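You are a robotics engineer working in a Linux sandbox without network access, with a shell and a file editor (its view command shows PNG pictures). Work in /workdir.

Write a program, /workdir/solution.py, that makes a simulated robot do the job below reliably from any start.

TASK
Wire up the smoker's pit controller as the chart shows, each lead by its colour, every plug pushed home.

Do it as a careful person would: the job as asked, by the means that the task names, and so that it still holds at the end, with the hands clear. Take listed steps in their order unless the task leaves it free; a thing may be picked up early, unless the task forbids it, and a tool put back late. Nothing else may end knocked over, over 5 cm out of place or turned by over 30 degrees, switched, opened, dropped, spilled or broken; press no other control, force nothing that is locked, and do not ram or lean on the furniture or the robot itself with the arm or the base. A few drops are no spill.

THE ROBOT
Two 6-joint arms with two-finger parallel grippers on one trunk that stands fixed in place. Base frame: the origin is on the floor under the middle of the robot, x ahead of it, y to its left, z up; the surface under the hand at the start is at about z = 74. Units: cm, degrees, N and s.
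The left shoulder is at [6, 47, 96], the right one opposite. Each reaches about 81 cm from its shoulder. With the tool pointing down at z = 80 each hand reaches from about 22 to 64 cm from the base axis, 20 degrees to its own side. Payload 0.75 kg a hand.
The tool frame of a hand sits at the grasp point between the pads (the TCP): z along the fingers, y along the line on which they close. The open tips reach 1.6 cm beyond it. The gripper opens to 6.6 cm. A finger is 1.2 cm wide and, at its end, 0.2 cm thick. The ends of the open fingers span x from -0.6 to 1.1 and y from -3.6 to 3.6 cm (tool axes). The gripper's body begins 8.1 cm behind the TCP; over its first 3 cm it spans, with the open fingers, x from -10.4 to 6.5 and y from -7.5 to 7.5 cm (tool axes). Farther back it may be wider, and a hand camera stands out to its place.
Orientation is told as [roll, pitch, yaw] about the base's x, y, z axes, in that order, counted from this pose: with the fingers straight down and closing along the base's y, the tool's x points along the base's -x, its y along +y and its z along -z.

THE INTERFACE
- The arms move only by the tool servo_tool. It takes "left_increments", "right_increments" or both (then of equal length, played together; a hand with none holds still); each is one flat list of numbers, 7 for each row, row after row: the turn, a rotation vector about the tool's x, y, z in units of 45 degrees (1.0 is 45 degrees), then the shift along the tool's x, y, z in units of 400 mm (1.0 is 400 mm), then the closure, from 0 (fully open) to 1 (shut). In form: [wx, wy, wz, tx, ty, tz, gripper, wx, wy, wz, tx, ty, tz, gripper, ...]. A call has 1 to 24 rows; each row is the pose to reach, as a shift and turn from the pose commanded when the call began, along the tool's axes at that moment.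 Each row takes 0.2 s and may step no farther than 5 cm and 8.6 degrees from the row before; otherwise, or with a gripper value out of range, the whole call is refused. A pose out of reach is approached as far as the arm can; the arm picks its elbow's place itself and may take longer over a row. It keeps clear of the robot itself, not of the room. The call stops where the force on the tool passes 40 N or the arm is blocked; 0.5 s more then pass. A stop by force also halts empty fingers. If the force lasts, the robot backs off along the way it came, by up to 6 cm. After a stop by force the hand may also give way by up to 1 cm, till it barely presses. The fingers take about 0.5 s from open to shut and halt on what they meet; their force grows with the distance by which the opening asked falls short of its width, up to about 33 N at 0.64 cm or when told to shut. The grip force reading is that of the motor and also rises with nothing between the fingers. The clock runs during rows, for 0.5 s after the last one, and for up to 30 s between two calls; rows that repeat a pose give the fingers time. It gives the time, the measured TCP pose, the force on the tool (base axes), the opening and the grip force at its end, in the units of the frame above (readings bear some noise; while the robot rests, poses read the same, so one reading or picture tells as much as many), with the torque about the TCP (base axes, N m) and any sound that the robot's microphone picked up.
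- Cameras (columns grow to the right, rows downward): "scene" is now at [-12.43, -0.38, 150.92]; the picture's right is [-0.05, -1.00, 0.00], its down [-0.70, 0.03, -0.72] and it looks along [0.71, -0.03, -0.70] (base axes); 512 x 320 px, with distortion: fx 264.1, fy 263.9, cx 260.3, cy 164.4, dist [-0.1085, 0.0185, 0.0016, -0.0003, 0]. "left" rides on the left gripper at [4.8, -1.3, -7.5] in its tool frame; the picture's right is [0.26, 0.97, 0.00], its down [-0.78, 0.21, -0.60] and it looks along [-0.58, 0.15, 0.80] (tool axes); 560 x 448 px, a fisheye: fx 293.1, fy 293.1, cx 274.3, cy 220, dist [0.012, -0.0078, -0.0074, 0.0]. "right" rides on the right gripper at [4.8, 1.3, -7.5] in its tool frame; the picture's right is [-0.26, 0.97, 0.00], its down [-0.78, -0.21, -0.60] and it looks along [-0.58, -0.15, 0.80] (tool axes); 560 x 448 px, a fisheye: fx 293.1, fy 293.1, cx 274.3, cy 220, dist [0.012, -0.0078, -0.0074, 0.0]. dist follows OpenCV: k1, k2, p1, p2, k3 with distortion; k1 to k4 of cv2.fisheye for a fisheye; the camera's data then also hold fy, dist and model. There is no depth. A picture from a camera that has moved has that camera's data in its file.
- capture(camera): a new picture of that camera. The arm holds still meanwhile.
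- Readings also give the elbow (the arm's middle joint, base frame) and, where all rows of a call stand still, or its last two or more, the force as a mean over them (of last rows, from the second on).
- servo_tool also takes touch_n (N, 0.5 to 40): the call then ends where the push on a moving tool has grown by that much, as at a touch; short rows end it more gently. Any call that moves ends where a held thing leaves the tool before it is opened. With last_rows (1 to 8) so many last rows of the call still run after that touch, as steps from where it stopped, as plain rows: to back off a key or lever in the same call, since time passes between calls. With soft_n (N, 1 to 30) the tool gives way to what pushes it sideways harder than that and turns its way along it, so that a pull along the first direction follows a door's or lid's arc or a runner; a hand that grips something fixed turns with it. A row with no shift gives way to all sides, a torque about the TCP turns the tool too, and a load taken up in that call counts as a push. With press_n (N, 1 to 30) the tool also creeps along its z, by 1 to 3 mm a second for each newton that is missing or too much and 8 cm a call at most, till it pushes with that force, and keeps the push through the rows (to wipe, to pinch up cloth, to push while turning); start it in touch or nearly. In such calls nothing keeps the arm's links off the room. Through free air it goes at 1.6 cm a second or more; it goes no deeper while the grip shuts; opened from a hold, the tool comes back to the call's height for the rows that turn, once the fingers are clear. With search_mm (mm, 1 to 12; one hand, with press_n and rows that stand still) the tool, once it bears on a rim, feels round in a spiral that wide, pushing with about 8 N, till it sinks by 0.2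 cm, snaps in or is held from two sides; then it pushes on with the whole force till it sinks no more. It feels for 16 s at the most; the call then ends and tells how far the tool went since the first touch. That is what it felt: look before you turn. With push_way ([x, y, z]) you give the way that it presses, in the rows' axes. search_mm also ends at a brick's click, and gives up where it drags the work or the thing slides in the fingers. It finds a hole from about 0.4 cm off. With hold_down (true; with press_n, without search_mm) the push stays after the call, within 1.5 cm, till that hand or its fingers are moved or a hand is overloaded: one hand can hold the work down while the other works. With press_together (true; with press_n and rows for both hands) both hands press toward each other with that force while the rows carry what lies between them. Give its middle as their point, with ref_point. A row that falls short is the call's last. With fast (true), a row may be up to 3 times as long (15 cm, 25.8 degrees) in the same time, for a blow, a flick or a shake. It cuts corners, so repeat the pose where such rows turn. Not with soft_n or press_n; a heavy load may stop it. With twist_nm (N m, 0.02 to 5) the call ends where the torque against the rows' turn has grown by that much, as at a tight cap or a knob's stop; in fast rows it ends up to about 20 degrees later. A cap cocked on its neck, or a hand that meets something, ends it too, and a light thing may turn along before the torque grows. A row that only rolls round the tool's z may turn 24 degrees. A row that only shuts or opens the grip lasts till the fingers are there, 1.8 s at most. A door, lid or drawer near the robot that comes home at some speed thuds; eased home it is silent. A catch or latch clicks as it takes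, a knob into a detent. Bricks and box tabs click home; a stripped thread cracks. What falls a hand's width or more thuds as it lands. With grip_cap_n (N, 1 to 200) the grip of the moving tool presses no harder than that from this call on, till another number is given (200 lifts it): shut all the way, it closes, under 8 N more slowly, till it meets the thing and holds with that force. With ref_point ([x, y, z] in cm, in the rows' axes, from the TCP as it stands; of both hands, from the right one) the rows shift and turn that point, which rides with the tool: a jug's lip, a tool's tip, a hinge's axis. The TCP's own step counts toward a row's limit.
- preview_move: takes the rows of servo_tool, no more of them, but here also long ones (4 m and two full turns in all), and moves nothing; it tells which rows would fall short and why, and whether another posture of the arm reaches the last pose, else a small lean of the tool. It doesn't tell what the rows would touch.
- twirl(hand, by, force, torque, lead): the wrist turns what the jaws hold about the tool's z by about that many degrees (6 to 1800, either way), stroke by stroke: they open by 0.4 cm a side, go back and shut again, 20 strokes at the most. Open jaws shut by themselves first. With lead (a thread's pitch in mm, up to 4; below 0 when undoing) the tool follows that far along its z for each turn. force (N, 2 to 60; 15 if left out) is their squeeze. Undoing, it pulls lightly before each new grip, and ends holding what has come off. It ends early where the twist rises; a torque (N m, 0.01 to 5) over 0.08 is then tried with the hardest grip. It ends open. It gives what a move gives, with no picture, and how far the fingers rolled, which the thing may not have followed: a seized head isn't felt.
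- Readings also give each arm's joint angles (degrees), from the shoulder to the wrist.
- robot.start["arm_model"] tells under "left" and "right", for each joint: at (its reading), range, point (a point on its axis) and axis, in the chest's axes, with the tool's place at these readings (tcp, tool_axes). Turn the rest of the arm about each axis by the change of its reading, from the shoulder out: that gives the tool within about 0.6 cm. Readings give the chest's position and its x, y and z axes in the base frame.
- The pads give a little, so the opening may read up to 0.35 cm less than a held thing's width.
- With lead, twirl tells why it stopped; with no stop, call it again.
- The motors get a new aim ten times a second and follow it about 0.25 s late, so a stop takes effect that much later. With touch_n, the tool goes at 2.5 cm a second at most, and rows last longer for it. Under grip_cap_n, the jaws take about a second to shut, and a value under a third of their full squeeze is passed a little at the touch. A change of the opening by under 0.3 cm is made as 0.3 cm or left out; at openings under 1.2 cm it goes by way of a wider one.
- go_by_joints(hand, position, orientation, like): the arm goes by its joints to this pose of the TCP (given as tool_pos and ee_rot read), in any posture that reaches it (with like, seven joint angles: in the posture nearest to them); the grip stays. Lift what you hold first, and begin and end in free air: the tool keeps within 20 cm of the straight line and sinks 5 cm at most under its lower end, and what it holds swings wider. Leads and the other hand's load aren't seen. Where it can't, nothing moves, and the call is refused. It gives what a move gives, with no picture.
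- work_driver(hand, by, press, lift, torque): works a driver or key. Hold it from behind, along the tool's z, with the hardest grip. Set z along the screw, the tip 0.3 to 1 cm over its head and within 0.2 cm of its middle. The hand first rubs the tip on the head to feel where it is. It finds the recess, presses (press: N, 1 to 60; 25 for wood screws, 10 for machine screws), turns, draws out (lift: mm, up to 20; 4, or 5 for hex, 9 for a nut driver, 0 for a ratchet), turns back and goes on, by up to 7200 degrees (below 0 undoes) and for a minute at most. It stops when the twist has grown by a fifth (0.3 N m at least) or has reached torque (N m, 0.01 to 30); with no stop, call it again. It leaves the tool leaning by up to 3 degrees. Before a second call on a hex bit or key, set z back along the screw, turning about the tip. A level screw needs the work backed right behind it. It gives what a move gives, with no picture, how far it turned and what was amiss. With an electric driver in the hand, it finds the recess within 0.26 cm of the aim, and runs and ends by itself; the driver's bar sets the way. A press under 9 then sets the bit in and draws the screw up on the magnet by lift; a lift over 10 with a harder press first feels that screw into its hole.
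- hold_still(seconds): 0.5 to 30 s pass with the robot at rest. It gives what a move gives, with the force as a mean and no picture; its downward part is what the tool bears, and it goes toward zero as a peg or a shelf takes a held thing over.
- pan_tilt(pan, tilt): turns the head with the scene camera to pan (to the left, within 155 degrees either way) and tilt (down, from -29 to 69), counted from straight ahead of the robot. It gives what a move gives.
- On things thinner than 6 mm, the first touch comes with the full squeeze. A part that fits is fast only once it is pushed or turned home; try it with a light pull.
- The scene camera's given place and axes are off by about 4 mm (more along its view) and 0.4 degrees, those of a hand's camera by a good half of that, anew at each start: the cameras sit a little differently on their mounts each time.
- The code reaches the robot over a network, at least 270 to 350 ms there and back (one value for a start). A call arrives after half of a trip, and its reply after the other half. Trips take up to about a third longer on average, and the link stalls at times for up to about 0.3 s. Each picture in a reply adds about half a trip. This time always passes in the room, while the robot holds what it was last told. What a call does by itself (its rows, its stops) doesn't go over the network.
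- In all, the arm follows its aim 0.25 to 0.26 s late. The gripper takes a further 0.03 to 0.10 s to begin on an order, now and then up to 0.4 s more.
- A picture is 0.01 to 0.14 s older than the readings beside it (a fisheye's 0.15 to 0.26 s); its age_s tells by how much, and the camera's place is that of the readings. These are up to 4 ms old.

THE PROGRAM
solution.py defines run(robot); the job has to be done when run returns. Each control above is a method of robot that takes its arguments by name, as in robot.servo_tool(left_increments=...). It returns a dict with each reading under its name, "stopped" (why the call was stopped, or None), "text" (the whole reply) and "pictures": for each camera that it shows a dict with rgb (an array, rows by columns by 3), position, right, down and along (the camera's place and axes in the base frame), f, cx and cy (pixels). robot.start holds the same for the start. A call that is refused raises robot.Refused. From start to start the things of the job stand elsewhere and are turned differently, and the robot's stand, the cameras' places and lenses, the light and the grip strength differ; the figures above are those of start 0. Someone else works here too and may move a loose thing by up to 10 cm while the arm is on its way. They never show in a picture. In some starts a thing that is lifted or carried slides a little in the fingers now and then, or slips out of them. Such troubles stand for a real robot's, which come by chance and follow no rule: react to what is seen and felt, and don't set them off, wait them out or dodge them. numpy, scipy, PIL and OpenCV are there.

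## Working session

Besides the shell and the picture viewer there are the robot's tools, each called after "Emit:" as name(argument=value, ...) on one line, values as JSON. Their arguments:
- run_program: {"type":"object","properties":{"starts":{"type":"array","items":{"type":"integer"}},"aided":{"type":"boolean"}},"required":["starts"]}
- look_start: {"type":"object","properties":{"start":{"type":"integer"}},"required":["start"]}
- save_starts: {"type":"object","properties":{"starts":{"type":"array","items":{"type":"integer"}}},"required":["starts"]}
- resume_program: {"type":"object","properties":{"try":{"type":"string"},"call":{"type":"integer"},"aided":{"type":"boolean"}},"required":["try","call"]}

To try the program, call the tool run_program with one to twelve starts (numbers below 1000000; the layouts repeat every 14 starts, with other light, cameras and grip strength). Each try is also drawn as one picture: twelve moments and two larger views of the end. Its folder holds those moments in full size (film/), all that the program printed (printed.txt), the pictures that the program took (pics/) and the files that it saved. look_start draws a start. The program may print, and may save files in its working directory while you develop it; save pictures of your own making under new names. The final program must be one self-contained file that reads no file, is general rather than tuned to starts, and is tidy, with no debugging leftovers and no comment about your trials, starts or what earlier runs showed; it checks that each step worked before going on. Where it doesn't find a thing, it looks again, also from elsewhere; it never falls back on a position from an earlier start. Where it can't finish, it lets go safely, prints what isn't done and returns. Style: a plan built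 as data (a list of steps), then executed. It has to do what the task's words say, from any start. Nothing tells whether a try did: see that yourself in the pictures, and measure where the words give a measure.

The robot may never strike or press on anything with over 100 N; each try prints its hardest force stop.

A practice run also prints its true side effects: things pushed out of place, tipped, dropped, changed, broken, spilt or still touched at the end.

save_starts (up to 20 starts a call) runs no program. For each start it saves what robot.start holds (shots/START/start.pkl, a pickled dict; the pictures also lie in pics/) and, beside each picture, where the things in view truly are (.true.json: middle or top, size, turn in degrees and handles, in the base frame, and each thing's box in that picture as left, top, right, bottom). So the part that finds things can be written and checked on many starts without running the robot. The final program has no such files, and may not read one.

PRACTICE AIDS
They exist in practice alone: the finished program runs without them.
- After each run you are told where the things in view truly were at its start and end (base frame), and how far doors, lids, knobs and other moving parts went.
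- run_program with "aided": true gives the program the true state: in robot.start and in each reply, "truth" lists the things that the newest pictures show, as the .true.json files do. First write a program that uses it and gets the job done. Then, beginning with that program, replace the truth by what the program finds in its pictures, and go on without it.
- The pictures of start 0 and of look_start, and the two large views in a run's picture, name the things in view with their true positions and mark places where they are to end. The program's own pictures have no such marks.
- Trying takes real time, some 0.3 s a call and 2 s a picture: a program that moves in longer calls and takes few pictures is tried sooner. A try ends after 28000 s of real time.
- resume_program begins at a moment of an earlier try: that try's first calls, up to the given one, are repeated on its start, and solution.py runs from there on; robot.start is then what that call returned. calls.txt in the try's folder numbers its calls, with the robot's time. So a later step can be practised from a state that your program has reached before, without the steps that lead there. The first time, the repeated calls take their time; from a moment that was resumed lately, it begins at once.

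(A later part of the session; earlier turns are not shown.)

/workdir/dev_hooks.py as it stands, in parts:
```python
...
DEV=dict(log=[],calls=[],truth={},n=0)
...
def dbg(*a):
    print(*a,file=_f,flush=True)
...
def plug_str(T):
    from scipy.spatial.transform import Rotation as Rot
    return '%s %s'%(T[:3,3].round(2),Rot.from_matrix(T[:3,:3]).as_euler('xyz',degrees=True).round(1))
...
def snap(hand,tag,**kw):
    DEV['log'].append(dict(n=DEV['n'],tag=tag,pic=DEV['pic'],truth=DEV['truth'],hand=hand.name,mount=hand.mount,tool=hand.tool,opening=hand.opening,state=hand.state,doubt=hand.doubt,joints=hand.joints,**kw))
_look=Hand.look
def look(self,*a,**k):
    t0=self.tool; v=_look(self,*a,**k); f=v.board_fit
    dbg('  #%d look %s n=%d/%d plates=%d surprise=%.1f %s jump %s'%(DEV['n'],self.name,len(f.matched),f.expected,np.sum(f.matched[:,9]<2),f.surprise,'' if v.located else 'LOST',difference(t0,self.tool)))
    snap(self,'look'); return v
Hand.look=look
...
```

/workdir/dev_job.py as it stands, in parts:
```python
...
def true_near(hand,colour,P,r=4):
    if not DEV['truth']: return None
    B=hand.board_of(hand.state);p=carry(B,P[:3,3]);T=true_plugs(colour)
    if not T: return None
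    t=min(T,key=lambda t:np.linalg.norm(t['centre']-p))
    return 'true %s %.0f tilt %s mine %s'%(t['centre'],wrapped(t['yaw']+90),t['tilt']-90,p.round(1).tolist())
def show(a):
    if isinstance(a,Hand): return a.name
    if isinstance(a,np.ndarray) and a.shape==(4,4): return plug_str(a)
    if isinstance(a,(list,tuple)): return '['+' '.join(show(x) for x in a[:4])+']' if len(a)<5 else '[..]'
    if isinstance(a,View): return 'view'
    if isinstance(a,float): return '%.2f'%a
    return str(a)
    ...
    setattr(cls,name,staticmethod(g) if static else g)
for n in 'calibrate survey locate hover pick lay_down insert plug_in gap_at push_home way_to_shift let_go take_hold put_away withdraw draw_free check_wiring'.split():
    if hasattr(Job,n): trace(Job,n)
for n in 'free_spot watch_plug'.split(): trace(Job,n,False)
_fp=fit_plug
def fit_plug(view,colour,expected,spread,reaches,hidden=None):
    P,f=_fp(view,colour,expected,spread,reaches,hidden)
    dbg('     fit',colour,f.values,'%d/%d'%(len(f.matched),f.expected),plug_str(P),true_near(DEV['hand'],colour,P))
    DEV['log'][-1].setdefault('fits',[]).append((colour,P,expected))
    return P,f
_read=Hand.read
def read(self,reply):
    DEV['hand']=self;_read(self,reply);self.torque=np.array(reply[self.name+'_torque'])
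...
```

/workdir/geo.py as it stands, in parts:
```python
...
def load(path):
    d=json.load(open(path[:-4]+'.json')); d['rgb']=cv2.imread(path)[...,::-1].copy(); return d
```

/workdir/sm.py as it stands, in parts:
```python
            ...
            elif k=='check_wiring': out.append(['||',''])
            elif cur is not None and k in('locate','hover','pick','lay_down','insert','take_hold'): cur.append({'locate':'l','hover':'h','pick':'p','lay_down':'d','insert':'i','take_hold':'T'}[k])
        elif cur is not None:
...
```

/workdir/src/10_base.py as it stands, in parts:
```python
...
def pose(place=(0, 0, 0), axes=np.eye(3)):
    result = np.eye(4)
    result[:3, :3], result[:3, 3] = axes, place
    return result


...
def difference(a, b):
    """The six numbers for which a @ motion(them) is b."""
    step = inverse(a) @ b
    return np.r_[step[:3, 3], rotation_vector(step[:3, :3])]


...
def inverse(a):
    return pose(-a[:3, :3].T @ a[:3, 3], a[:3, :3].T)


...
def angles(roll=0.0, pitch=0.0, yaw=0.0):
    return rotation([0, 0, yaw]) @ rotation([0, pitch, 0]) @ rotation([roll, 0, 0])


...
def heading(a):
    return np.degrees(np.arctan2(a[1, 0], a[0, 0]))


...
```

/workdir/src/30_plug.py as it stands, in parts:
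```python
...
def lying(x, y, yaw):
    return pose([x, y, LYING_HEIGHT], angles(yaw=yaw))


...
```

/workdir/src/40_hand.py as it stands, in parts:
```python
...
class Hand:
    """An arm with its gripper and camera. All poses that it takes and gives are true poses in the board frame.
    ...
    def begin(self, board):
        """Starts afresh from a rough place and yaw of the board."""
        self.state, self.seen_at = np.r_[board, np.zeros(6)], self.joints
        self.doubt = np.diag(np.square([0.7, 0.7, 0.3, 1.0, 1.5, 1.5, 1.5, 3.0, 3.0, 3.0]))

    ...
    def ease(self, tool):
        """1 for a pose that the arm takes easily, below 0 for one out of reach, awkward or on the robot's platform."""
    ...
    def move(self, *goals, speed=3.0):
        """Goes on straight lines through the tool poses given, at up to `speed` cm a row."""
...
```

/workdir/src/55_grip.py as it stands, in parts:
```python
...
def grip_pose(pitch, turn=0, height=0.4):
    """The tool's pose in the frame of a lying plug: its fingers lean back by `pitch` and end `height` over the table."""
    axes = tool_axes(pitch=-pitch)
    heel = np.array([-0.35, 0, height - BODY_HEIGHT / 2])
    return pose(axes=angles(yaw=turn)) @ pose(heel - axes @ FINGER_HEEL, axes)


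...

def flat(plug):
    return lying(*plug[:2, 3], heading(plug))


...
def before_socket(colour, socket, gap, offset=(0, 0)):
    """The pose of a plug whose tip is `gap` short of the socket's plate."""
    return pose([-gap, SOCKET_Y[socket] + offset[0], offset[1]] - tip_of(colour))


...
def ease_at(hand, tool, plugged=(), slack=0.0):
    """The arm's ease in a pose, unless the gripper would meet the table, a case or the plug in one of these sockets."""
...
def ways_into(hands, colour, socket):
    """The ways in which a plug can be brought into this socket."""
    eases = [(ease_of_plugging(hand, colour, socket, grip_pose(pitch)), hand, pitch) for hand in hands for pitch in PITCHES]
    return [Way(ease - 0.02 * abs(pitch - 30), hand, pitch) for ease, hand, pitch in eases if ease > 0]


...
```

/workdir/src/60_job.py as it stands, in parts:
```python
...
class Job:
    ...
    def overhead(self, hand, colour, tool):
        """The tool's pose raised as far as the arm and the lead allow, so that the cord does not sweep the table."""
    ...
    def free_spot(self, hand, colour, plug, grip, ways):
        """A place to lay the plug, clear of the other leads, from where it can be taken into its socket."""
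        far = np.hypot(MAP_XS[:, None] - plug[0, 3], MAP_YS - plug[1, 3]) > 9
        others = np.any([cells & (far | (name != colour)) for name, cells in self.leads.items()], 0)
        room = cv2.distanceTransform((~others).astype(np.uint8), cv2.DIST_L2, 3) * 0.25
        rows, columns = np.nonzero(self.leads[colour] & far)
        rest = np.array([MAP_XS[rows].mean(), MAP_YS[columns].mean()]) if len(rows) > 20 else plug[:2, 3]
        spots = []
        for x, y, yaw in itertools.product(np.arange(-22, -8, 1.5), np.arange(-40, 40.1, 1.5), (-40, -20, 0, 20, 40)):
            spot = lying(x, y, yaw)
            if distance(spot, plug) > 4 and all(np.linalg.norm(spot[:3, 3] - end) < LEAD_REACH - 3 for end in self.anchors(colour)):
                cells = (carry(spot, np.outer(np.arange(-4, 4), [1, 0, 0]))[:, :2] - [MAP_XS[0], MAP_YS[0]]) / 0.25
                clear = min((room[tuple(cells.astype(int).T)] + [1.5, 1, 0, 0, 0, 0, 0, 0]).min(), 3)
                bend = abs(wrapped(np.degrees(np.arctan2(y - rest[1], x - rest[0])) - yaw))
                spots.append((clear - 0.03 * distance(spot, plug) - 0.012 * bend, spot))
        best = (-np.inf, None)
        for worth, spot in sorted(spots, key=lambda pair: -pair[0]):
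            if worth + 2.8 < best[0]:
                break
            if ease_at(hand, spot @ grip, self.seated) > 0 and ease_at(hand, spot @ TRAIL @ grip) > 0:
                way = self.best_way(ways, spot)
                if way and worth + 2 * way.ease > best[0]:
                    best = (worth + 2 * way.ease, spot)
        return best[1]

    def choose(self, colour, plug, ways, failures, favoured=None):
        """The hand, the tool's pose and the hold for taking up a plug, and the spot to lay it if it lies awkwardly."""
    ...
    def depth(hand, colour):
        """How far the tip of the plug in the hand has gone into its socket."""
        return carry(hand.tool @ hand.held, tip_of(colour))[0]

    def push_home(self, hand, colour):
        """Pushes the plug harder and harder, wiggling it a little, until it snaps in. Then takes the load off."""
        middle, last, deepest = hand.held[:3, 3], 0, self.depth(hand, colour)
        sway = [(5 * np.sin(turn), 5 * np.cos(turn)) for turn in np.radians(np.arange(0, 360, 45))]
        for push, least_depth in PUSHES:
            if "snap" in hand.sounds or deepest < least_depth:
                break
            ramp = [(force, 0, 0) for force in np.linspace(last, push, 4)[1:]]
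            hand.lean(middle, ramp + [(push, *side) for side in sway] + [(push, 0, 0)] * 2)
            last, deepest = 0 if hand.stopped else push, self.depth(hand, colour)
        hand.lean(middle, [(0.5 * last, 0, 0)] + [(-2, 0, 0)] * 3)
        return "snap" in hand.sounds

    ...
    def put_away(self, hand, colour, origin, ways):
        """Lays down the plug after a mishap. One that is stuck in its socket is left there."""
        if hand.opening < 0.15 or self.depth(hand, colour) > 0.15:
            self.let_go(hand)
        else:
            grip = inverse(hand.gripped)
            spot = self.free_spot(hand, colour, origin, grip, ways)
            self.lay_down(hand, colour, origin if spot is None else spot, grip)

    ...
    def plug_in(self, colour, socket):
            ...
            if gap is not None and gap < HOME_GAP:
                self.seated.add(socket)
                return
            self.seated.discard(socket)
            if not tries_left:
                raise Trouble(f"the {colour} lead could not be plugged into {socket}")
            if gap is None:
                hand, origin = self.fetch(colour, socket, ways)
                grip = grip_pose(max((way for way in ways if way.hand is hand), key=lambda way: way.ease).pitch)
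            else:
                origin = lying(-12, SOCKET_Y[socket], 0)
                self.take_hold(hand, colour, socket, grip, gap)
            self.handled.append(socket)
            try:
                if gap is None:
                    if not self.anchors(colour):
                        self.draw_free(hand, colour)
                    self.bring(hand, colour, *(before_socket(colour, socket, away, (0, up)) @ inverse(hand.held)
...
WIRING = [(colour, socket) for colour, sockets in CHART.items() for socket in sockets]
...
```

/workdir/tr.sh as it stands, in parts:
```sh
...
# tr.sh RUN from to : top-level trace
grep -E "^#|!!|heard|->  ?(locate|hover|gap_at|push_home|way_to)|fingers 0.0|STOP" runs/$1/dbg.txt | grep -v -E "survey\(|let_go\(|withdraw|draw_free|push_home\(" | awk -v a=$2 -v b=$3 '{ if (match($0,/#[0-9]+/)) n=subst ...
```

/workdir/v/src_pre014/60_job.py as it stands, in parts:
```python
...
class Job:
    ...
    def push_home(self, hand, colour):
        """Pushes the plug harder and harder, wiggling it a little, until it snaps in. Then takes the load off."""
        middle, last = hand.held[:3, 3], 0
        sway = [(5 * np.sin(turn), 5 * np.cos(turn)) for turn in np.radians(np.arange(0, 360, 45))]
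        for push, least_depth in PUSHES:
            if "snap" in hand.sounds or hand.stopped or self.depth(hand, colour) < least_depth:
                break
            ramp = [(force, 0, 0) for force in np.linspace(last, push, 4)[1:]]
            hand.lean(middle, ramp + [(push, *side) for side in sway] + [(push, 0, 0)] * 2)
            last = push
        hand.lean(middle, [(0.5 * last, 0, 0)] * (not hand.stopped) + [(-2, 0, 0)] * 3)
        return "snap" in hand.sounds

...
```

```bash
cd /workdir && python3 - <<'EOF'
import re
p='src/60_job.py';s=open(p).read()
s=re.sub(r'\bflat\(','laid_flat(',s)
s=s.replace("                grip = grip_pose(max((way for way in ways if way.hand is hand), key=lambda way: way.ease).pitch)\n","                grip = inverse(hand.gripped)\n")
s=s.replace("middle, last, deepest = hand.held[:3, 3], 0, self.depth(hand, colour)","middle, last = hand.held[:3, 3], 0")
s=s.replace('or deepest < least_depth','or self.depth(hand, colour) < least_depth')
s=s.replace("last, deepest = 0 if hand.stopped else push, self.depth(hand, colour)","last = 0 if hand.stopped else push")
s=s.replace("hand.move(laid_flat(plug) @ pose([-1.5, 0, 4]) @ inverse(laid_flat(plug)) @ hand.tool, speed=1.5)","hand.move(pose(angles(yaw=heading(plug)) @ [-1.5, 0, 4]) @ hand.tool, speed=1.5)")
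open(p,'w').write(s)
p='src/55_grip.py';s=open(p).read()
s=s.replace('def flat(','def laid_flat(');open(p,'w').write(s)
p='dev_hooks.py';s=open(p).read()
a=s.index("    t0=self.tool; v=_look");b=s.index("    snap(self,'look')")
s=s[:a]+"    t0=self.tool; v=_look(self,*a,**k)\n    dbg('  #%d look %s %s jump %s'%(DEV['n'],self.name,'' if v.located else 'LOST',difference(t0,self.tool)))\n"+s[b:]
open(p,'w').write(s)
p='dev_job.py';s=open(p).read()
s=s.replace("'calibrate survey locate hover pick lay_down insert plug_in gap_at push_home way_to_shift let_go take_hold put_away withdraw draw_free check_wiring'","'calibrate survey locate examine pick lay_down insert plug_in gap_at push_home let_go take_hold put_away withdraw draw_free check_wiring'")
s=s.replace("'free_spot watch_plug'","'choose watch_plug'")
s=s.replace("""    P,f=_fp(view,colour,expected,spread,reaches,hidden)
""","""    P,f=_fp(view,colour,expected,spread,reaches,hidden)
    if DEV.get('quiet'): return P,f
""")
s=s.replace("_read=Hand.read\n","""_mp=measure_plug
def measure_plug(views,colour,rough):
    DEV['quiet']=1;P=_mp(views,colour,rough);DEV['quiet']=0
    f=_fp(views,colour,P,[.01]*6,(2,))[1]
    dbg('     measured',colour,'%d/%d'%(len(f.matched),f.expected),plug_str(P),true_near(DEV['hand'],colour,P))
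    DEV['log'][-1].setdefault('fits',[]).append((colour,P,rough));DEV['log'][-2].setdefault('fits',[]).append((colour,P,rough))
    return P
_read=Hand.read
""")
s=s.replace("t['tilt']-90,p.round","90-t['tilt'],p.round")
s=s.replace("    if isinstance(a,(list,tuple)):","    if isinstance(a,Hold): return 'hold%.1f'%a.along\n    if isinstance(a,(list,tuple)):")
open(p,'w').write(s)
s=open('sm.py').read().replace("'hover'","'examine'").replace("'take_hold'): cur","'take_hold'): cur");open('sm.py','w').write(s)
s=open('tr.sh').read().replace("(locate|hover|gap_at|push_home|way_to)","(locate|gap_at|push_home|choose)|measured");open('tr.sh','w').write(s)
EOF
./build.sh dev_hooks.py dev_job.py; grep -h "fingers 0.0" runs/013_*/dbg.txt | awk '{print $5}' | sort | uniq -c | head -8
cat > t8.py <<'EOF'
import pickle,sys,glob,numpy as np,time
exec(''.join(open(f).read() for f in sorted(glob.glob('/workdir/src/*.py'))))
np.set_printoptions(suppress=True,precision=2,linewidth=200)
class R: pass
r=R();r.start=pickle.load(open('shots/0/start.pkl','rb'))
J=Job(r);J.ready=list(J.hands.values())
for bx,by in((54,5),(54,-5.2),(49,-5.2)):
    J.board=np.array([bx,by,78.5,0])
    for h in J.ready: h.begin(J.board)
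    x=max(-20, TABLE_EDGE + 10 - bx)
    for h in J.ready: print(h.name,[[round(h.ease(pose([x, y * h.side, 14], angles(yaw=30 * h.side)) @ grip_pose(p)),1) for y in(26,50)] for p in(14,30,42)])
    for c,s in WIRING:
        print(s,' '.join('%s%d:%.1f/%d'%(w.hand.name[0],w.pitch,ease_at(w.hand,before_socket(c,s,11,(0,2))@grip_pose(w.pitch)),J.overhead(w.hand,c,before_socket(c,s,11,(0,2))@grip_pose(w.pitch))[2,3]) for w in ways_into(J.ready,c,s)))
    ways=ways_into(J.ready,'green','hub MEAT')
    t=time.time();h,tool,hold,spot=J.choose('green',lying(-10,-13,0),ways,0);print(h.name,hold,spot[:3,3],heading(spot),time.time()-t)
EOF
python3 t8.py
```

```text
     21 0.00
      1 0.29
      1 0.59
      1 1.14
      1 1.16
      7 1.17
     14 1.18
     61 1.19
left [[1, 1], [1, 1], [1, np.float64(0.1)]]
right [[1, 1], [1, 1], [1, np.float64(0.8)]]
battery OUT l18:1.0/16 l22:1.0/16 l26:0.8/16 l30:0.6/16 l34:0.8/16 l38:0.5/16
controller POWER l18:1.0/16 l22:1.0/16 l26:1.0/16 l30:1.0/16 l34:1.0/16 l38:1.0/16 l42:1.0/16
hub PIT l14:1.0/16 l18:1.0/16 l22:1.0/16 l26:1.0/16 l30:1.0/16 l34:1.0/16 l38:1.0/16 l42:1.0/16
controller PIT l18:1.0/16 l22:1.0/16 l26:1.0/16 l30:1.0/16 l34:1.0/16 l38:1.0/16 l42:1.0/16
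hub MEAT l14:1.0/16 l18:1.0/16 l22:1.0/16 l26:1.0/16 l30:1.0/16 l34:1.0/16 l38:1.0/16 l42:1.0/16
controller MEAT l18:1.0/16 l22:1.0/16 l26:1.0/16 l30:1.0/16 l34:1.0/16 l38:1.0/16 l42:1.0/16
blower FAN r18:1.0/16 r22:1.0/16 r26:1.0/16 r30:1.0/16 r34:1.0/16 r38:1.0/16 r42:1.0/16
controller FAN l30:1.0/16 l34:1.0/16 l38:1.0/16 l42:1.0/16 r34:1.0/16 r38:1.0/16 r42:1.0/16
damper MOTOR r14:1.0/16 r18:1.0/16 r22:1.0/16 r26:1.0/16 r30:1.0/16 r34:1.0/16 r38:1.0/16 r42:1.0/16
controller DAMPER r22:1.0/16 r26:1.0/16 r30:1.0/16 r34:1.0/16 r38:1.0/16 r42:1.0/16
right Hold(along=0, height=0.4, thickness=1.3) [-10.   -17.5   -3.85] -40.0 0.3244612216949463
left [[1, 1], [1, 1], [1, np.float64(0.8)]]
right [[1, 1], [1, 1], [1, np.float64(0.1)]]
battery OUT l18:1.0/16 l22:1.0/16 l26:1.0/16 l30:1.0/16 l34:1.0/16 l38:1.0/16 l42:1.0/16
controller POWER l22:1.0/16 l26:1.0/16 l30:1.0/16 l34:1.0/16 l38:1.0/16 l42:1.0/16
hub PIT l14:1.0/16 l18:1.0/16 l22:1.0/16 l26:1.0/16 l30:1.0/16 l34:1.0/16 l38:1.0/16 l42:1.0/16
controller PIT l38:1.0/16 l42:1.0/16 r30:1.0/16 r34:1.0/16 r38:1.0/16 r42:1.0/16
hub MEAT l14:1.0/16 l18:1.0/16 l22:1.0/16 l26:1.0/16 l30:1.0/16 l34:1.0/16 l38:1.0/16 l42:1.0/16
controller MEAT r18:1.0/16 r22:1.0/16 r26:1.0/16 r30:1.0/16 r34:1.0/16 r38:1.0/16 r42:1.0/16
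blower FAN r18:1.0/16 r22:1.0/16 r26:1.0/16 r30:1.0/16 r34:1.0/16 r38:1.0/16 r42:1.0/16
controller FAN r18:1.0/16 r22:1.0/16 r26:1.0/16 r30:1.0/16 r34:1.0/16 r38:1.0/16 r42:1.0/16
damper MOTOR r14:1.0/16 r18:1.0/16 r22:1.0/16 r26:0.6/16 r30:0.5/16 r34:0.6/16 r38:0.3/16
controller DAMPER r18:1.0/16 r22:1.0/16 r26:1.0/16 r30:1.0/16 r34:1.0/16 r38:1.0/16 r42:1.0/16
right Hold(along=0, height=0.4, thickness=1.3) [-8.5  12.5  -3.85] 40.0 0.9789128303527832
left [[1, 1], [1, 1], [1, np.float64(0.6)]]
right [[1, 1], [1, 1], [1, np.float64(-0.1)]]
battery OUT l18:1.0/16 l22:1.0/16 l26:1.0/16 l30:1.0/16 l34:1.0/16 l38:1.0/16 l42:1.0/16
controller POWER l18:1.0/16 l22:1.0/16 l26:1.0/16 l30:1.0/16 l34:1.0/16 l38:1.0/16 l42:1.0/16 r30:1.0/16 r34:1.0/16 r38:1.0/16 r42:1.0/16
hub PIT l14:1.0/16 l18:1.0/16 l22:1.0/16 l26:1.0/16 l30:1.0/16 l34:1.0/16 l38:1.0/16 l42:1.0/16
controller PIT l22:1.0/16 l26:1.0/16 l30:1.0/16 l34:1.0/16 l38:1.0/16 l42:1.0/16 r18:1.0/16 r22:1.0/16 r26:1.0/16 r30:1.0/16 r34:1.0/16 r38:1.0/16 r42:1.0/16
hub MEAT l14:1.0/16 l18:1.0/16 l22:1.0/16 l26:1.0/16 l30:1.0/16 l34:1.0/16 l38:1.0/16 l42:1.0/16
controller MEAT l42:1.0/16 r18:1.0/16 r22:1.0/16 r26:1.0/16 r30:1.0/16 r34:1.0/16 r38:1.0/16 r42:1.0/16
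blower FAN r18:1.0/16 r22:1.0/16 r26:1.0/16 r30:1.0/16 r34:1.0/16 r38:1.0/16 r42:1.0/16
controller FAN r18:1.0/16 r22:1.0/16 r26:1.0/16 r30:1.0/16 r34:1.0/16 r38:1.0/16 r42:1.0/16
damper MOTOR r14:1.0/16 r18:1.0/16 r22:0.9/16 r26:0.6/16 r30:0.5/16 r34:0.1/16
controller DAMPER r18:1.0/16 r22:1.0/16 r26:1.0/16 r30:1.0/16 r34:1.0/16 r38:1.0/16 r42:1.0/16
right Hold(along=0, height=0.4, thickness=1.3) [-8.5   9.5  -3.85] 40.0 0.750537633895874
```

```bash
cd /workdir && sed -i 's|spots.append((clear - 0.03 \* distance(spot, plug) - 0.012 \* bend, spot))|spots.append((clear + 0.08 * min(-x, 16) - 0.03 * distance(spot, plug) - 0.012 * bend, spot))|' src/60_job.py && ./build.sh dev_hooks.py dev_job.py && python3 t8.py | grep Hold; python3 -m pyflakes solution.py 2>&1 | head
```

```text
right Hold(along=0, height=0.4, thickness=1.3) [-16.    -1.    -3.85] 40.0 0.3164985179901123
right Hold(along=0, height=0.4, thickness=1.3) [-16.     8.    -3.85] 40.0 0.6380627155303955
right Hold(along=0, height=0.4, thickness=1.3) [-14.5    6.5   -3.85] 40.0 0.5769331455230713
python3.13: No module named pyflakes
```

Emit:
run_program(starts=[28,29,30,31,32,33,34,35,36,37,39,41], aided=true)

```text
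start 28: the program ran to its end; ended at 2469 s after 1140 calls; force stops 9, the hardest at 40 N; side effects: none; picture: runs/014_start28/film.png
truly, at the start (base frame, cm): yellow lead middle [34.3, 34.9, 74.3]; yellow plug middle [42.6, 45.0, 74.6], turned -62.0 degrees; yellow plug middle [47.4, 36.2, 74.6], turned -62.0 degrees; red lead middle [32.7, 5.7, 74.6]; red plug middle [42.2, 14.4, 74.6], turned -71.0 degrees; red plug middle [45.8, 5.0, 74.6], turned -72.0 degrees; blue lead middle [33.0, 5.4, 74.5]; blue plug middle [45.3, 9.3, 74.6], turned -91.0 degrees; blue plug middle [44.7, -0.7, 74.7], turned -95.0 degrees; green lead middle [30.6, -5.8, 74.3]; green plug middle [43.4, -8.3, 74.6], turned -123.0 degrees; green plug middle [38.0, -16.7, 74.6], turned -123.0 degrees; black lead middle [35.9, -23.4, 74.3]; black plug middle [49.1, -20.7, 74.6], turned -107.0 degrees; black plug middle [46.3, -30.3, 74.6], turned -107.0 degrees
truly, at the end (base frame, cm): yellow lead middle [43.5, 18.1, 76.6]; yellow plug middle [52.8, 26.7, 78.5], turned -90.0 degrees; yellow plug middle [52.8, 9.2, 78.5], turned -90.0 degrees; red lead middle [46.0, 25.2, 77.5]; red plug middle [52.5, 35.4, 78.5], turned -88.0 degrees; red plug middle [52.5, 13.5, 78.5], turned -93.0 degrees; blue lead middle [43.3, 16.5, 76.7]; blue plug middle [45.8, -2.0, 75.3], turned -18.0 degrees; green lead middle [44.8, 15.6, 77.1]; green plug middle [52.8, 22.3, 78.5], turned -89.0 degrees; green plug middle [52.8, 5.1, 78.5], turned -91.0 degrees; black lead middle [46.6, -4.6, 77.3]; black plug middle [52.6, 0.8, 78.5], turned -179.0 degrees; black plug middle [52.6, -14.0, 78.5], turned -92.0 degrees
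the left arm was stopped: stopped in row 11 (left hand): the force on the tool passed its limit at 40 N (the readings are from after the stop); the commanded pose is now the measured one; trying again
the left arm was stopped: stopped in row 4 (left hand): the force on the tool passed its limit at 40 N (the readings are from after the stop); the commanded pose is now the measured one
the left arm was stopped: stopped in row 13 (left hand): the held thing left the tool; the commanded pose is now the measured one; trying again
the left arm was stopped: stopped in row 13 (left hand): the force on the tool passed its limit at 40 N (the readings are from after the stop); the commanded pose is now the measured one; trying again
the fingers missed the red plug; trying again
the fingers missed the red plug; trying again
the left arm was stopped: stopped in row 14 (left hand): the force on the tool passed its limit at 40 N (the readings are from after the stop); the commanded pose is now the measured one; trying again
the fingers missed the red plug; trying again
the left arm was stopped: stopped in row 21 (left hand): the force on the tool passed its limit at 40 N (the readings are from after the stop); the commanded pose is now the measured one; trying again
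the fingers missed the red plug; trying again
the red plug could not be picked up
the left arm was stopped: stopped in row 10 (left hand): the force on the tool passed its limit at 40 N (the readings are from after the stop); the commanded pose is now the measured one; trying again
the left arm was stopped: stopped in row 6 (left hand): the force on the tool passed its limit at 40 N (the readings are from after the stop); the commanded pose is now the measured one
the left arm was stopped: stopped in row 16 (left hand): the held thing left the tool; the commanded pose is now the measured one; trying again
the left arm was stopped: stopped in row 13 (left hand): the force on the tool passed its limit at 40 N (the readings are from after the stop); the commanded pose is now the measured one; trying again

start 29: the program ran to its end; ended at 964 s after 478 calls; force stops 1, the hardest at 40 N; side effects: none; picture: runs/014_start29/film.png
truly, at the start (base frame, cm): yellow lead middle [26.7, 27.9, 74.2]; yellow plug middle [38.5, 33.6, 74.6], turned -87.0 degrees; yellow plug middle [39.1, 23.6, 74.6], turned -87.0 degrees; red lead middle [30.5, 8.6, 74.3]; red plug middle [42.6, 13.1, 74.6], turned -93.0 degrees; red plug middle [42.2, 3.1, 74.6], turned -93.0 degrees; blue lead middle [35.2, -10.1, 74.3]; blue plug middle [46.3, -3.2, 74.6], turned -80.0 degrees; blue plug middle [48.0, -13.0, 74.6], turned -80.0 degrees; green lead middle [30.0, -25.5, 74.3]; green plug middle [39.5, -16.5, 74.6], turned -69.0 degrees; green plug middle [43.1, -25.9, 74.6], turned -69.0 degrees; black lead middle [32.8, -39.6, 74.3]; black plug middle [43.8, -32.7, 74.6], turned -81.0 degrees; black plug middle [45.4, -42.6, 74.6], turned -81.0 degrees
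truly, at the end (base frame, cm): yellow lead middle [41.2, 7.5, 76.1]; yellow plug middle [52.8, 16.7, 78.5], turned -90.0 degrees; yellow plug middle [52.8, -0.8, 78.5], turned -90.0 degrees; red lead middle [41.7, 14.5, 75.9]; red plug middle [52.6, 25.5, 78.5], turned -90.0 degrees; red plug middle [52.6, 3.4, 78.5], turned -90.0 degrees; blue lead middle [41.6, -26.2, 76.3]; blue plug middle [52.7, -13.5, 78.5], turned -86.0 degrees; blue plug middle [52.5, -36.9, 78.5], turned -94.0 degrees; green lead middle [41.3, 4.2, 75.9]; green plug middle [52.8, 12.3, 78.5], turned -90.0 degrees; green plug middle [52.8, -5.0, 78.5], turned -89.0 degrees; black lead middle [41.0, -16.4, 76.0]; black plug middle [52.6, -9.2, 78.4], turned -89.0 degrees

start 30: the program ran to its end; ended at 1254 s after 617 calls; force stops 2, the hardest at 44 N; side effects: none; picture: runs/014_start30/film.png
truly, at the start (base frame, cm): yellow lead middle [29.9, 23.2, 74.4]; yellow plug middle [37.6, 33.8, 74.6], turned -59.0 degrees; yellow plug middle [42.8, 25.3, 74.6], turned -59.0 degrees; red lead middle [29.5, 15.4, 74.3]; red plug middle [41.7, 19.9, 74.7], turned -94.0 degrees; red plug middle [41.0, 9.8, 74.6], turned -92.0 degrees; blue lead middle [27.4, -5.2, 74.3]; blue plug middle [37.6, 3.0, 74.6], turned -74.0 degrees; blue plug middle [40.4, -6.6, 74.6], turned -74.0 degrees; green lead middle [28.0, -22.4, 74.3]; green plug middle [39.3, -15.7, 74.6], turned -82.0 degrees; green plug middle [40.7, -25.6, 74.6], turned -82.0 degrees; black lead middle [29.7, -42.1, 74.3]; black plug middle [39.6, -33.8, 74.6], turned -73.0 degrees; black plug middle [42.6, -43.4, 74.6], turned -73.0 degrees; wiring chart middle [73.3, -9.1, 91.8], turned -87.0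 degrees
truly, at the end (base frame, cm): yellow lead middle [36.2, 7.6, 76.1]; yellow plug middle [47.8, 16.7, 78.5], turned -89.0 degrees; yellow plug middle [47.8, -0.8, 78.5], turned -90.0 degrees; red lead middle [36.8, 14.1, 75.5]; red plug middle [47.6, 25.5, 78.4], turned -91.0 degrees; red plug middle [47.6, 3.4, 78.5], turned -91.0 degrees; blue lead middle [38.9, -21.8, 77.1]; blue plug middle [47.7, -36.9, 78.5], turned -94.0 degrees; blue plug middle [47.6, -13.3, 78.5], turned 88.0 degrees; green lead middle [37.2, 1.0, 76.6]; green plug middle [47.8, 12.3, 78.5], turned -90.0 degrees; green plug middle [47.8, -5.0, 78.5], turned -90.0 degrees; black lead middle [36.0, -16.3, 76.2]; black plug middle [47.5, -9.2, 78.6], turned -90.0 degrees; black plug middle [47.5, -24.0, 78.6], turned -91.0 degrees
the blue plug has turned in the fingers; trying again
the fingers missed the yellow plug; trying again

start 31: the program ran to its end; ended at 1656 s after 805 calls; force stops 25, the hardest at 40 N; side effects: none; picture: runs/014_start31/film.png
truly, at the start (base frame, cm): yellow lead middle [28.6, 25.5, 74.3]; yellow plug middle [37.1, 35.5, 74.6], turned -63.0 degrees; yellow plug middle [41.6, 26.6, 74.6], turned -63.0 degrees; red lead middle [33.1, 6.9, 74.3]; red plug middle [45.0, 11.8, 74.6], turned -91.0 degrees; red plug middle [45.0, 1.8, 74.6], turned -91.0 degrees; blue lead middle [32.8, 0.7, 74.4]; blue plug middle [45.1, 5.4, 74.6], turned -94.0 degrees; blue plug middle [44.6, -4.6, 74.6], turned -88.0 degrees; green lead middle [30.1, -13.5, 74.3]; green plug middle [37.2, -2.4, 74.7], turned -57.0 degrees; green plug middle [42.9, -10.6, 74.6], turned -55.0 degrees; black lead middle [31.5, -36.7, 74.3]; black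 plug middle [41.2, -28.2, 74.6], turned -72.0 degrees; black plug middle [44.3, -37.7, 74.6], turned -72.0 degrees
truly, at the end (base frame, cm): yellow lead middle [42.8, 12.9, 76.0]; yellow plug middle [52.7, 21.7, 78.5], turned -89.0 degrees; yellow plug middle [52.8, 4.2, 78.5], turned -90.0 degrees; red lead middle [42.4, 17.4, 76.1]; red plug middle [52.4, 30.4, 78.5], turned -88.0 degrees; red plug middle [52.5, 8.4, 78.6], turned -91.0 degrees; blue lead middle [42.2, -18.6, 75.9]; blue plug middle [52.8, -8.4, 78.5], turned -90.0 degrees; blue plug middle [52.8, -31.9, 78.5], turned -93.0 degrees; green lead middle [41.3, 7.5, 76.2]; green plug middle [52.8, 0.0, 78.5], turned 90.0 degrees; green plug middle [52.8, 17.3, 78.5], turned 90.0 degrees; black lead middle [41.3, -11.6, 76.9]; black plug middle [52.6, -19.0, 78.6], turned 90.0 degrees; black plug middle [52.6, -4.2, 78.5], turned 91.0 degrees
the yellow plug does not go into controller PIT; trying again
the black plug has turned in the fingers; trying again
the fingers missed the black plug; trying again

start 32: the program ran to its end; ended at 1616 s after 783 calls; force stops 7, the hardest at 40 N; side effects: none; picture: runs/014_start32/film.png
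truly, at the start (base frame, cm): yellow lead middle [30.8, 36.9, 74.3]; yellow plug middle [43.9, 37.6, 74.6], turned -110.0 degrees; yellow plug middle [40.5, 28.1, 74.6], turned -110.0 degrees; red lead middle [32.9, 14.3, 74.4]; red plug middle [42.6, 22.7, 74.6], turned -71.0 degrees; red plug middle [45.8, 13.2, 74.6], turned -74.0 degrees; blue lead middle [32.3, 2.7, 74.3]; blue plug middle [45.0, 5.4, 74.7], turned -100.0 degrees; blue plug middle [43.2, -4.4, 74.6], turned -101.0 degrees; green lead middle [37.2, -13.2, 74.3]; green plug middle [49.3, -8.0, 74.6], turned -89.0 degrees; green plug middle [49.4, -18.0, 74.6], turned -89.0 degrees; black lead middle [27.3, -31.5, 74.2]; black plug middle [39.8, -28.4, 74.6], turned -99.0 degrees; black plug middle [38.2, -38.3, 74.6], turned -99.0 degrees
truly, at the end (base frame, cm): yellow lead middle [42.7, 24.9, 76.9]; yellow plug middle [52.8, 21.7, 78.5], turned -91.0 degrees; yellow plug middle [51.2, 32.9, 77.9], turned -37.0 degrees; red lead middle [43.1, 22.3, 77.2]; red plug middle [52.5, 8.5, 78.5], turned -94.0 degrees; red plug middle [52.5, 30.5, 78.3], turned -2.0 degrees; blue lead middle [43.2, -17.4, 75.6]; blue plug middle [52.7, -8.3, 78.4], turned -93.0 degrees; blue plug middle [52.8, -32.0, 78.5], turned -90.0 degrees; green lead middle [41.8, 10.8, 76.5]; green plug middle [52.8, 17.3, 78.5], turned -90.0 degrees; green plug middle [52.8, 0.0, 78.5], turned 78.0 degrees; black lead middle [41.1, -11.2, 76.0]; black plug middle [52.6, -19.0, 78.5], turned -90.0 degrees
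the green plug does not go into controller MEAT; trying again
the left arm was stopped: stopped in row 9 (left hand): the held thing left the tool; the commanded pose is now the measured one; trying again
no loose yellow plug is to be seen
the fingers missed the yellow plug; trying again
no loose yellow plug is to be seen
Not done: no yellow plug is home in controller PIT

start 33: the program ran to its end; ended at 1307 s after 615 calls; force stops 5, the hardest at 40 N; side effects: none; picture: runs/014_start33/film.png
truly, at the start (base frame, cm): yellow lead middle [32.7, 35.9, 74.3]; yellow plug middle [44.0, 42.6, 74.6], turned -81.0 degrees; yellow plug middle [45.5, 32.7, 74.6], turned -81.0 degrees; red lead middle [33.1, 18.5, 74.4]; red plug middle [43.2, 27.1, 74.6], turned -70.0 degrees; red plug middle [45.5, 17.6, 74.6], turned -71.0 degrees; blue lead middle [36.0, 5.7, 74.5]; blue plug middle [46.9, 11.7, 74.6], turned -86.0 degrees; blue plug middle [49.1, 2.1, 74.6], turned -84.0 degrees; green lead middle [30.7, -9.5, 74.4]; green plug middle [42.7, -4.1, 74.6], turned -87.0 degrees; green plug middle [43.0, -14.0, 74.6], turned -90.0 degrees; black lead middle [28.4, -21.0, 74.3]; black plug middle [41.3, -22.4, 74.6], turned -120.0 degrees; black plug middle [36.3, -31.1, 74.6], turned -120.0 degrees
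truly, at the end (base frame, cm): yellow lead middle [41.2, 17.7, 76.2]; yellow plug middle [52.8, 26.7, 78.5], turned -90.0 degrees; yellow plug middle [52.8, 9.2, 78.5], turned -90.0 degrees; red lead middle [43.6, 22.2, 76.3]; red plug middle [52.6, 35.5, 78.5], turned 90.0 degrees; red plug middle [52.6, 13.4, 78.5], turned -90.0 degrees; blue lead middle [42.2, -12.8, 76.1]; blue plug middle [52.7, -3.3, 78.5], turned -92.0 degrees; green lead middle [43.5, 12.2, 76.5]; green plug middle [52.8, 22.3, 78.5], turned 62.0 degrees; green plug middle [52.8, 5.0, 78.5], turned -90.0 degrees; black lead middle [41.8, -8.0, 76.3]; black plug middle [52.6, 0.8, 78.5], turned -90.0 degrees
the fingers do not hold the blue plug alone; trying again
the fingers do not hold the blue plug alone; trying again
the left arm was stopped: stopped in row 9 (left hand): the held thing left the tool; the commanded pose is now the measured one; trying again

start 34: the program ran to its end; ended at 1222 s after 607 calls; force stops 2, the hardest at 40 N; side effects: none; picture: runs/014_start34/film.png
truly, at the start (base frame, cm): yellow lead middle [28.8, 36.1, 74.3]; yellow plug middle [42.5, 36.3, 74.6], turned -101.0 degrees; yellow plug middle [38.1, 28.7, 74.6], turned -104.0 degrees; red lead middle [32.5, 19.6, 74.3]; red plug middle [45.6, 18.7, 74.6], turned -110.0 degrees; red plug middle [40.8, 10.1, 74.6], turned -117.0 degrees; blue lead middle [34.0, -7.2, 74.3]; blue plug middle [44.2, 1.0, 74.6], turned -74.0 degrees; blue plug middle [47.0, -8.7, 74.6], turned -74.0 degrees; green lead middle [27.1, -17.6, 74.3]; green plug middle [34.0, -6.4, 74.7], turned -54.0 degrees; green plug middle [39.8, -14.5, 74.6], turned -54.0 degrees; black lead middle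 [36.8, -42.7, 74.3]; black plug middle [47.6, -35.6, 74.6], turned -80.0 degrees; black plug middle [49.4, -45.5, 74.6], turned -80.0 degrees
truly, at the end (base frame, cm): yellow lead middle [41.2, 7.7, 76.2]; yellow plug middle [52.8, 16.7, 78.5], turned -90.0 degrees; yellow plug middle [52.8, -0.8, 78.5], turned -90.0 degrees; red lead middle [41.7, 14.5, 75.9]; red plug middle [52.6, 25.5, 78.5], turned -90.0 degrees; red plug middle [52.6, 3.4, 78.5], turned -90.0 degrees; blue lead middle [41.9, -25.5, 76.3]; blue plug middle [52.8, -13.4, 78.5], turned -90.0 degrees; blue plug middle [52.7, -37.1, 78.5], turned 92.0 degrees; green lead middle [41.2, 4.0, 76.0]; green plug middle [52.8, 12.3, 78.5], turned -90.0 degrees; green plug middle [52.7, -5.0, 78.5], turned -90.0 degrees; black lead middle [41.1, -16.0, 76.1]; black plug middle [52.6, -9.2, 78.5], turned -90.0 degrees; black plug middle [52.6, -24.0, 78.6], turned -90.0 degrees
the blue plug has turned in the fingers; trying again

start 35: the program ran to its end; ended at 1103 s after 535 calls; force stops 0; side effects: none; picture: runs/014_start35/film.png
truly, at the start (base frame, cm): yellow lead middle [34.3, 34.4, 74.3]; yellow plug middle [44.6, 42.6, 74.6], turned -74.0 degrees; yellow plug middle [47.3, 32.9, 74.6], turned -74.0 degrees; red lead middle [25.3, 11.2, 74.2]; red plug middle [38.2, 10.0, 74.6], turned -117.0 degrees; red plug middle [33.4, 1.0, 74.7], turned -123.0 degrees; blue lead middle [29.2, -1.6, 74.4]; blue plug middle [41.0, 5.0, 74.6], turned -79.0 degrees; blue plug middle [41.5, -5.1, 74.6], turned -86.0 degrees; green lead middle [25.3, -12.4, 74.2]; green plug middle [37.6, -9.0, 74.7], turned -102.0 degrees; green plug middle [36.9, -19.5, 74.6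], turned -101.0 degrees; black lead middle [28.7, -26.3, 74.3]; black plug middle [41.7, -26.2, 74.6], turned -115.0 degrees; black plug middle [37.7, -35.3, 74.6], turned -114.0 degrees
truly, at the end (base frame, cm): yellow lead middle [41.2, 12.6, 76.0]; yellow plug middle [52.8, 21.7, 78.5], turned -90.0 degrees; yellow plug middle [52.8, 4.2, 78.5], turned -90.0 degrees; red lead middle [41.7, 19.1, 75.9]; red plug middle [52.6, 30.5, 78.5], turned -90.0 degrees; red plug middle [52.6, 8.4, 78.5], turned -90.0 degrees; blue lead middle [41.9, -19.7, 75.8]; blue plug middle [52.7, -8.4, 78.5], turned -90.0 degrees; blue plug middle [52.8, -32.0, 78.5], turned -90.0 degrees; green lead middle [41.9, 8.7, 77.9]; green plug middle [52.8, 0.0, 78.5], turned 118.0 degrees; green plug middle [52.7, 17.3, 78.5], turned -90.0 degrees; black lead middle [41.1, -11.2, 76.2]; black plug middle [52.6, -4.2, 78.5], turned -90.0 degrees; black plug middle [52.6, -19.0, 78.5], turned -90.0 degrees
the fingers do not hold the black plug alone; trying again

start 36: the program ran to its end; ended at 1133 s after 552 calls; force stops 0; side effects: none; picture: runs/014_start36/film.png
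truly, at the start (base frame, cm): yellow lead middle [35.4, 38.4, 74.3]; yellow plug middle [48.5, 37.1, 74.6], turned -118.0 degrees; yellow plug middle [43.8, 28.3, 74.6], turned -118.0 degrees; red lead middle [34.8, 15.4, 74.3]; red plug middle [47.5, 18.3, 74.6], turned -96.0 degrees; red plug middle [45.6, 9.1, 74.7], turned -98.0 degrees; blue lead middle [33.2, 4.2, 74.4]; blue plug middle [45.7, 1.1, 74.6], turned -126.0 degrees; blue plug middle [40.1, -7.2, 74.6], turned -126.0 degrees; green lead middle [32.5, -18.2, 74.3]; green plug middle [45.7, -17.8, 74.6], turned -111.0 degrees; green plug middle [42.1, -27.1, 74.6], turned -111.0 degrees; black lead middle [26.7, -35.2, 74.2]; black plug middle [39.1, -31.4, 74.6], turned -96.0 degrees; black plug middle [38.0, -41.4, 74.6], turned -96.0 degrees
truly, at the end (base frame, cm): yellow lead middle [41.2, 7.7, 76.1]; yellow plug middle [52.9, 16.7, 78.5], turned -90.0 degrees; yellow plug middle [52.8, -0.8, 78.5], turned -90.0 degrees; red lead middle [43.2, 12.3, 76.0]; red plug middle [52.6, 25.5, 78.5], turned 90.0 degrees; red plug middle [52.6, 3.4, 78.5], turned -90.0 degrees; blue lead middle [41.6, -24.8, 76.4]; blue plug middle [52.6, -13.6, 78.6], turned -85.0 degrees; blue plug middle [52.7, -36.9, 78.6], turned -93.0 degrees; green lead middle [42.1, 1.8, 76.4]; green plug middle [52.8, 12.3, 78.5], turned 106.0 degrees; green plug middle [52.8, -5.0, 78.5], turned -90.0 degrees; black lead middle [41.1, -16.3, 76.2]; black plug middle [52.6, -9.2, 78.6], turned -90.0 degrees

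start 37: the program ran to its end; ended at 1040 s after 510 calls; force stops 1, the hardest at 40 N; side effects: none; picture: runs/014_start37/film.png
truly, at the start (base frame, cm): yellow lead middle [32.3, 37.3, 74.3]; yellow plug middle [45.3, 39.0, 74.6], turned -105.0 degrees; yellow plug middle [42.7, 29.4, 74.6], turned -105.0 degrees; red lead middle [31.4, 6.0, 74.5]; red plug middle [43.0, 11.6, 74.6], turned -94.0 degrees; red plug middle [43.4, 1.4, 74.6], turned -84.0 degrees; blue lead middle [31.0, 5.4, 74.3]; blue plug middle [44.0, 5.6, 74.6], turned -106.0 degrees; blue plug middle [40.4, -4.1, 74.7], turned -116.0 degrees; green lead middle [28.7, -20.9, 74.4]; green plug middle [38.8, -11.7, 74.6], turned -69.0 degrees; green plug middle [41.4, -21.7, 74.7], turned -68.0 degrees; black lead middle [36.2, -30.4, 74.3]; black plug middle [48.5, -26.5, 74.6], turned -96.0 degrees; black plug middle [47.6, -36.5, 74.6], turned -96.0 degrees
truly, at the end (base frame, cm): yellow lead middle [41.1, 12.5, 76.1]; yellow plug middle [52.8, 21.7, 78.5], turned -89.0 degrees; yellow plug middle [52.8, 4.2, 78.5], turned -90.0 degrees; red lead middle [41.7, 19.4, 75.9]; red plug middle [52.6, 30.5, 78.5], turned -90.0 degrees; red plug middle [52.6, 8.4, 78.5], turned -90.0 degrees; blue lead middle [41.9, -20.4, 75.9]; blue plug middle [52.8, -8.4, 78.5], turned -90.0 degrees; blue plug middle [52.8, -32.0, 78.5], turned -90.0 degrees; green lead middle [41.4, 9.7, 75.8]; green plug middle [52.8, 17.3, 78.5], turned -90.0 degrees; green plug middle [52.7, 0.0, 78.5], turned -90.0 degrees; black lead middle [41.1, -11.3, 76.1]; black plug middle [52.6, -4.2, 78.5], turned -89.0 degrees

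start 39: the program ran to its end; ended at 1226 s after 598 calls; force stops 0; side effects: none; picture: runs/014_start39/film.png
truly, at the start (base frame, cm): yellow lead middle [26.2, 24.2, 74.2]; yellow plug middle [34.0, 34.7, 74.6], turned -59.0 degrees; yellow plug middle [39.2, 26.1, 74.6], turned -59.0 degrees; red lead middle [34.8, 11.8, 74.4]; red plug middle [46.4, 18.1, 74.6], turned -86.0 degrees; red plug middle [46.8, 8.4, 74.7], turned -84.0 degrees; blue lead middle [35.0, 3.1, 74.3]; blue plug middle [48.2, 3.2, 74.6], turned -110.0 degrees; blue plug middle [44.3, -5.9, 74.6], turned -112.0 degrees; green lead middle [25.5, -13.9, 74.2]; green plug middle [37.4, -8.3, 74.6], turned -87.0 degrees; green plug middle [37.9, -18.3, 74.6], turned -87.0 degrees; black lead middle [25.6, -33.9, 74.2]; black plug middle [37.0, -27.9, 74.6], turned -85.0 degrees; black plug middle [37.9, -37.9, 74.6], turned -85.0 degrees
truly, at the end (base frame, cm): yellow lead middle [42.1, 14.7, 77.0]; yellow plug middle [52.8, 21.7, 78.5], turned -89.0 degrees; yellow plug middle [52.8, 4.2, 78.5], turned 92.0 degrees; red lead middle [41.8, 18.3, 76.1]; red plug middle [52.5, 30.4, 78.6], turned -88.0 degrees; red plug middle [52.5, 8.5, 78.5], turned -92.0 degrees; blue lead middle [41.9, -20.1, 76.0]; blue plug middle [52.8, -8.4, 78.5], turned -89.0 degrees; blue plug middle [52.8, -32.0, 78.5], turned -90.0 degrees; green lead middle [41.3, 7.6, 76.0]; green plug middle [52.8, 17.3, 78.5], turned -90.0 degrees; green plug middle [52.8, 0.0, 78.5], turned -90.0 degrees; black lead middle [41.1, -11.4, 76.1]; black plug middle [52.6, -4.2, 78.5], turned -90.0 degrees
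the fingers do not hold the green plug alone; trying again
the yellow plug has turned in the fingers; trying again

start 41: the program ran to its end; ended at 1192 s after 569 calls; force stops 0; side effects: none; picture: runs/014_start41/film.png
truly, at the start (base frame, cm): yellow lead middle [28.8, 31.2, 74.3]; yellow plug middle [39.3, 39.0, 74.6], turned -76.0 degrees; yellow plug middle [41.7, 29.3, 74.6], turned -76.0 degrees; red lead middle [27.6, 8.1, 74.3]; red plug middle [39.5, 13.0, 74.6], turned -90.0 degrees; red plug middle [39.4, 3.0, 74.6], turned -90.0 degrees; blue lead middle [33.9, 2.0, 74.3]; blue plug middle [46.1, 6.7, 74.6], turned -91.0 degrees; blue plug middle [45.8, -3.3, 74.6], turned -91.0 degrees; green lead middle [35.6, -23.3, 74.3]; green plug middle [44.1, -13.3, 74.6], turned -63.0 degrees; green plug middle [48.7, -22.2, 74.7], turned -62.0 degrees; black lead middle [35.8, -27.3, 74.4]; black plug middle [48.5, -30.2, 74.6], turned -126.0 degrees; black plug middle [42.6, -38.3, 74.6], turned -125.0 degrees
truly, at the end (base frame, cm): yellow lead middle [41.2, 13.1, 76.2]; yellow plug middle [52.8, 21.7, 78.5], turned -89.0 degrees; yellow plug middle [52.8, 4.2, 78.5], turned -90.0 degrees; red lead middle [41.7, 19.1, 75.9]; red plug middle [52.5, 30.5, 78.5], turned -89.0 degrees; red plug middle [52.6, 8.4, 78.5], turned -90.0 degrees; blue lead middle [42.4, -18.9, 75.8]; blue plug middle [52.8, -8.4, 78.5], turned -90.0 degrees; blue plug middle [52.8, -32.0, 78.5], turned -91.0 degrees; green lead middle [42.5, 7.1, 76.1]; green plug middle [52.8, 17.3, 78.5], turned -90.0 degrees; green plug middle [52.8, 0.0, 78.5], turned 90.0 degrees; black lead middle [44.3, -8.2, 76.9]; black plug middle [52.5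, -4.2, 78.4], turned 90.0 degrees; black plug middle [52.6, -19.0, 78.5], turned 90.0 degrees
the fingers missed the black plug; trying again
the fingers missed the black plug; trying again
```

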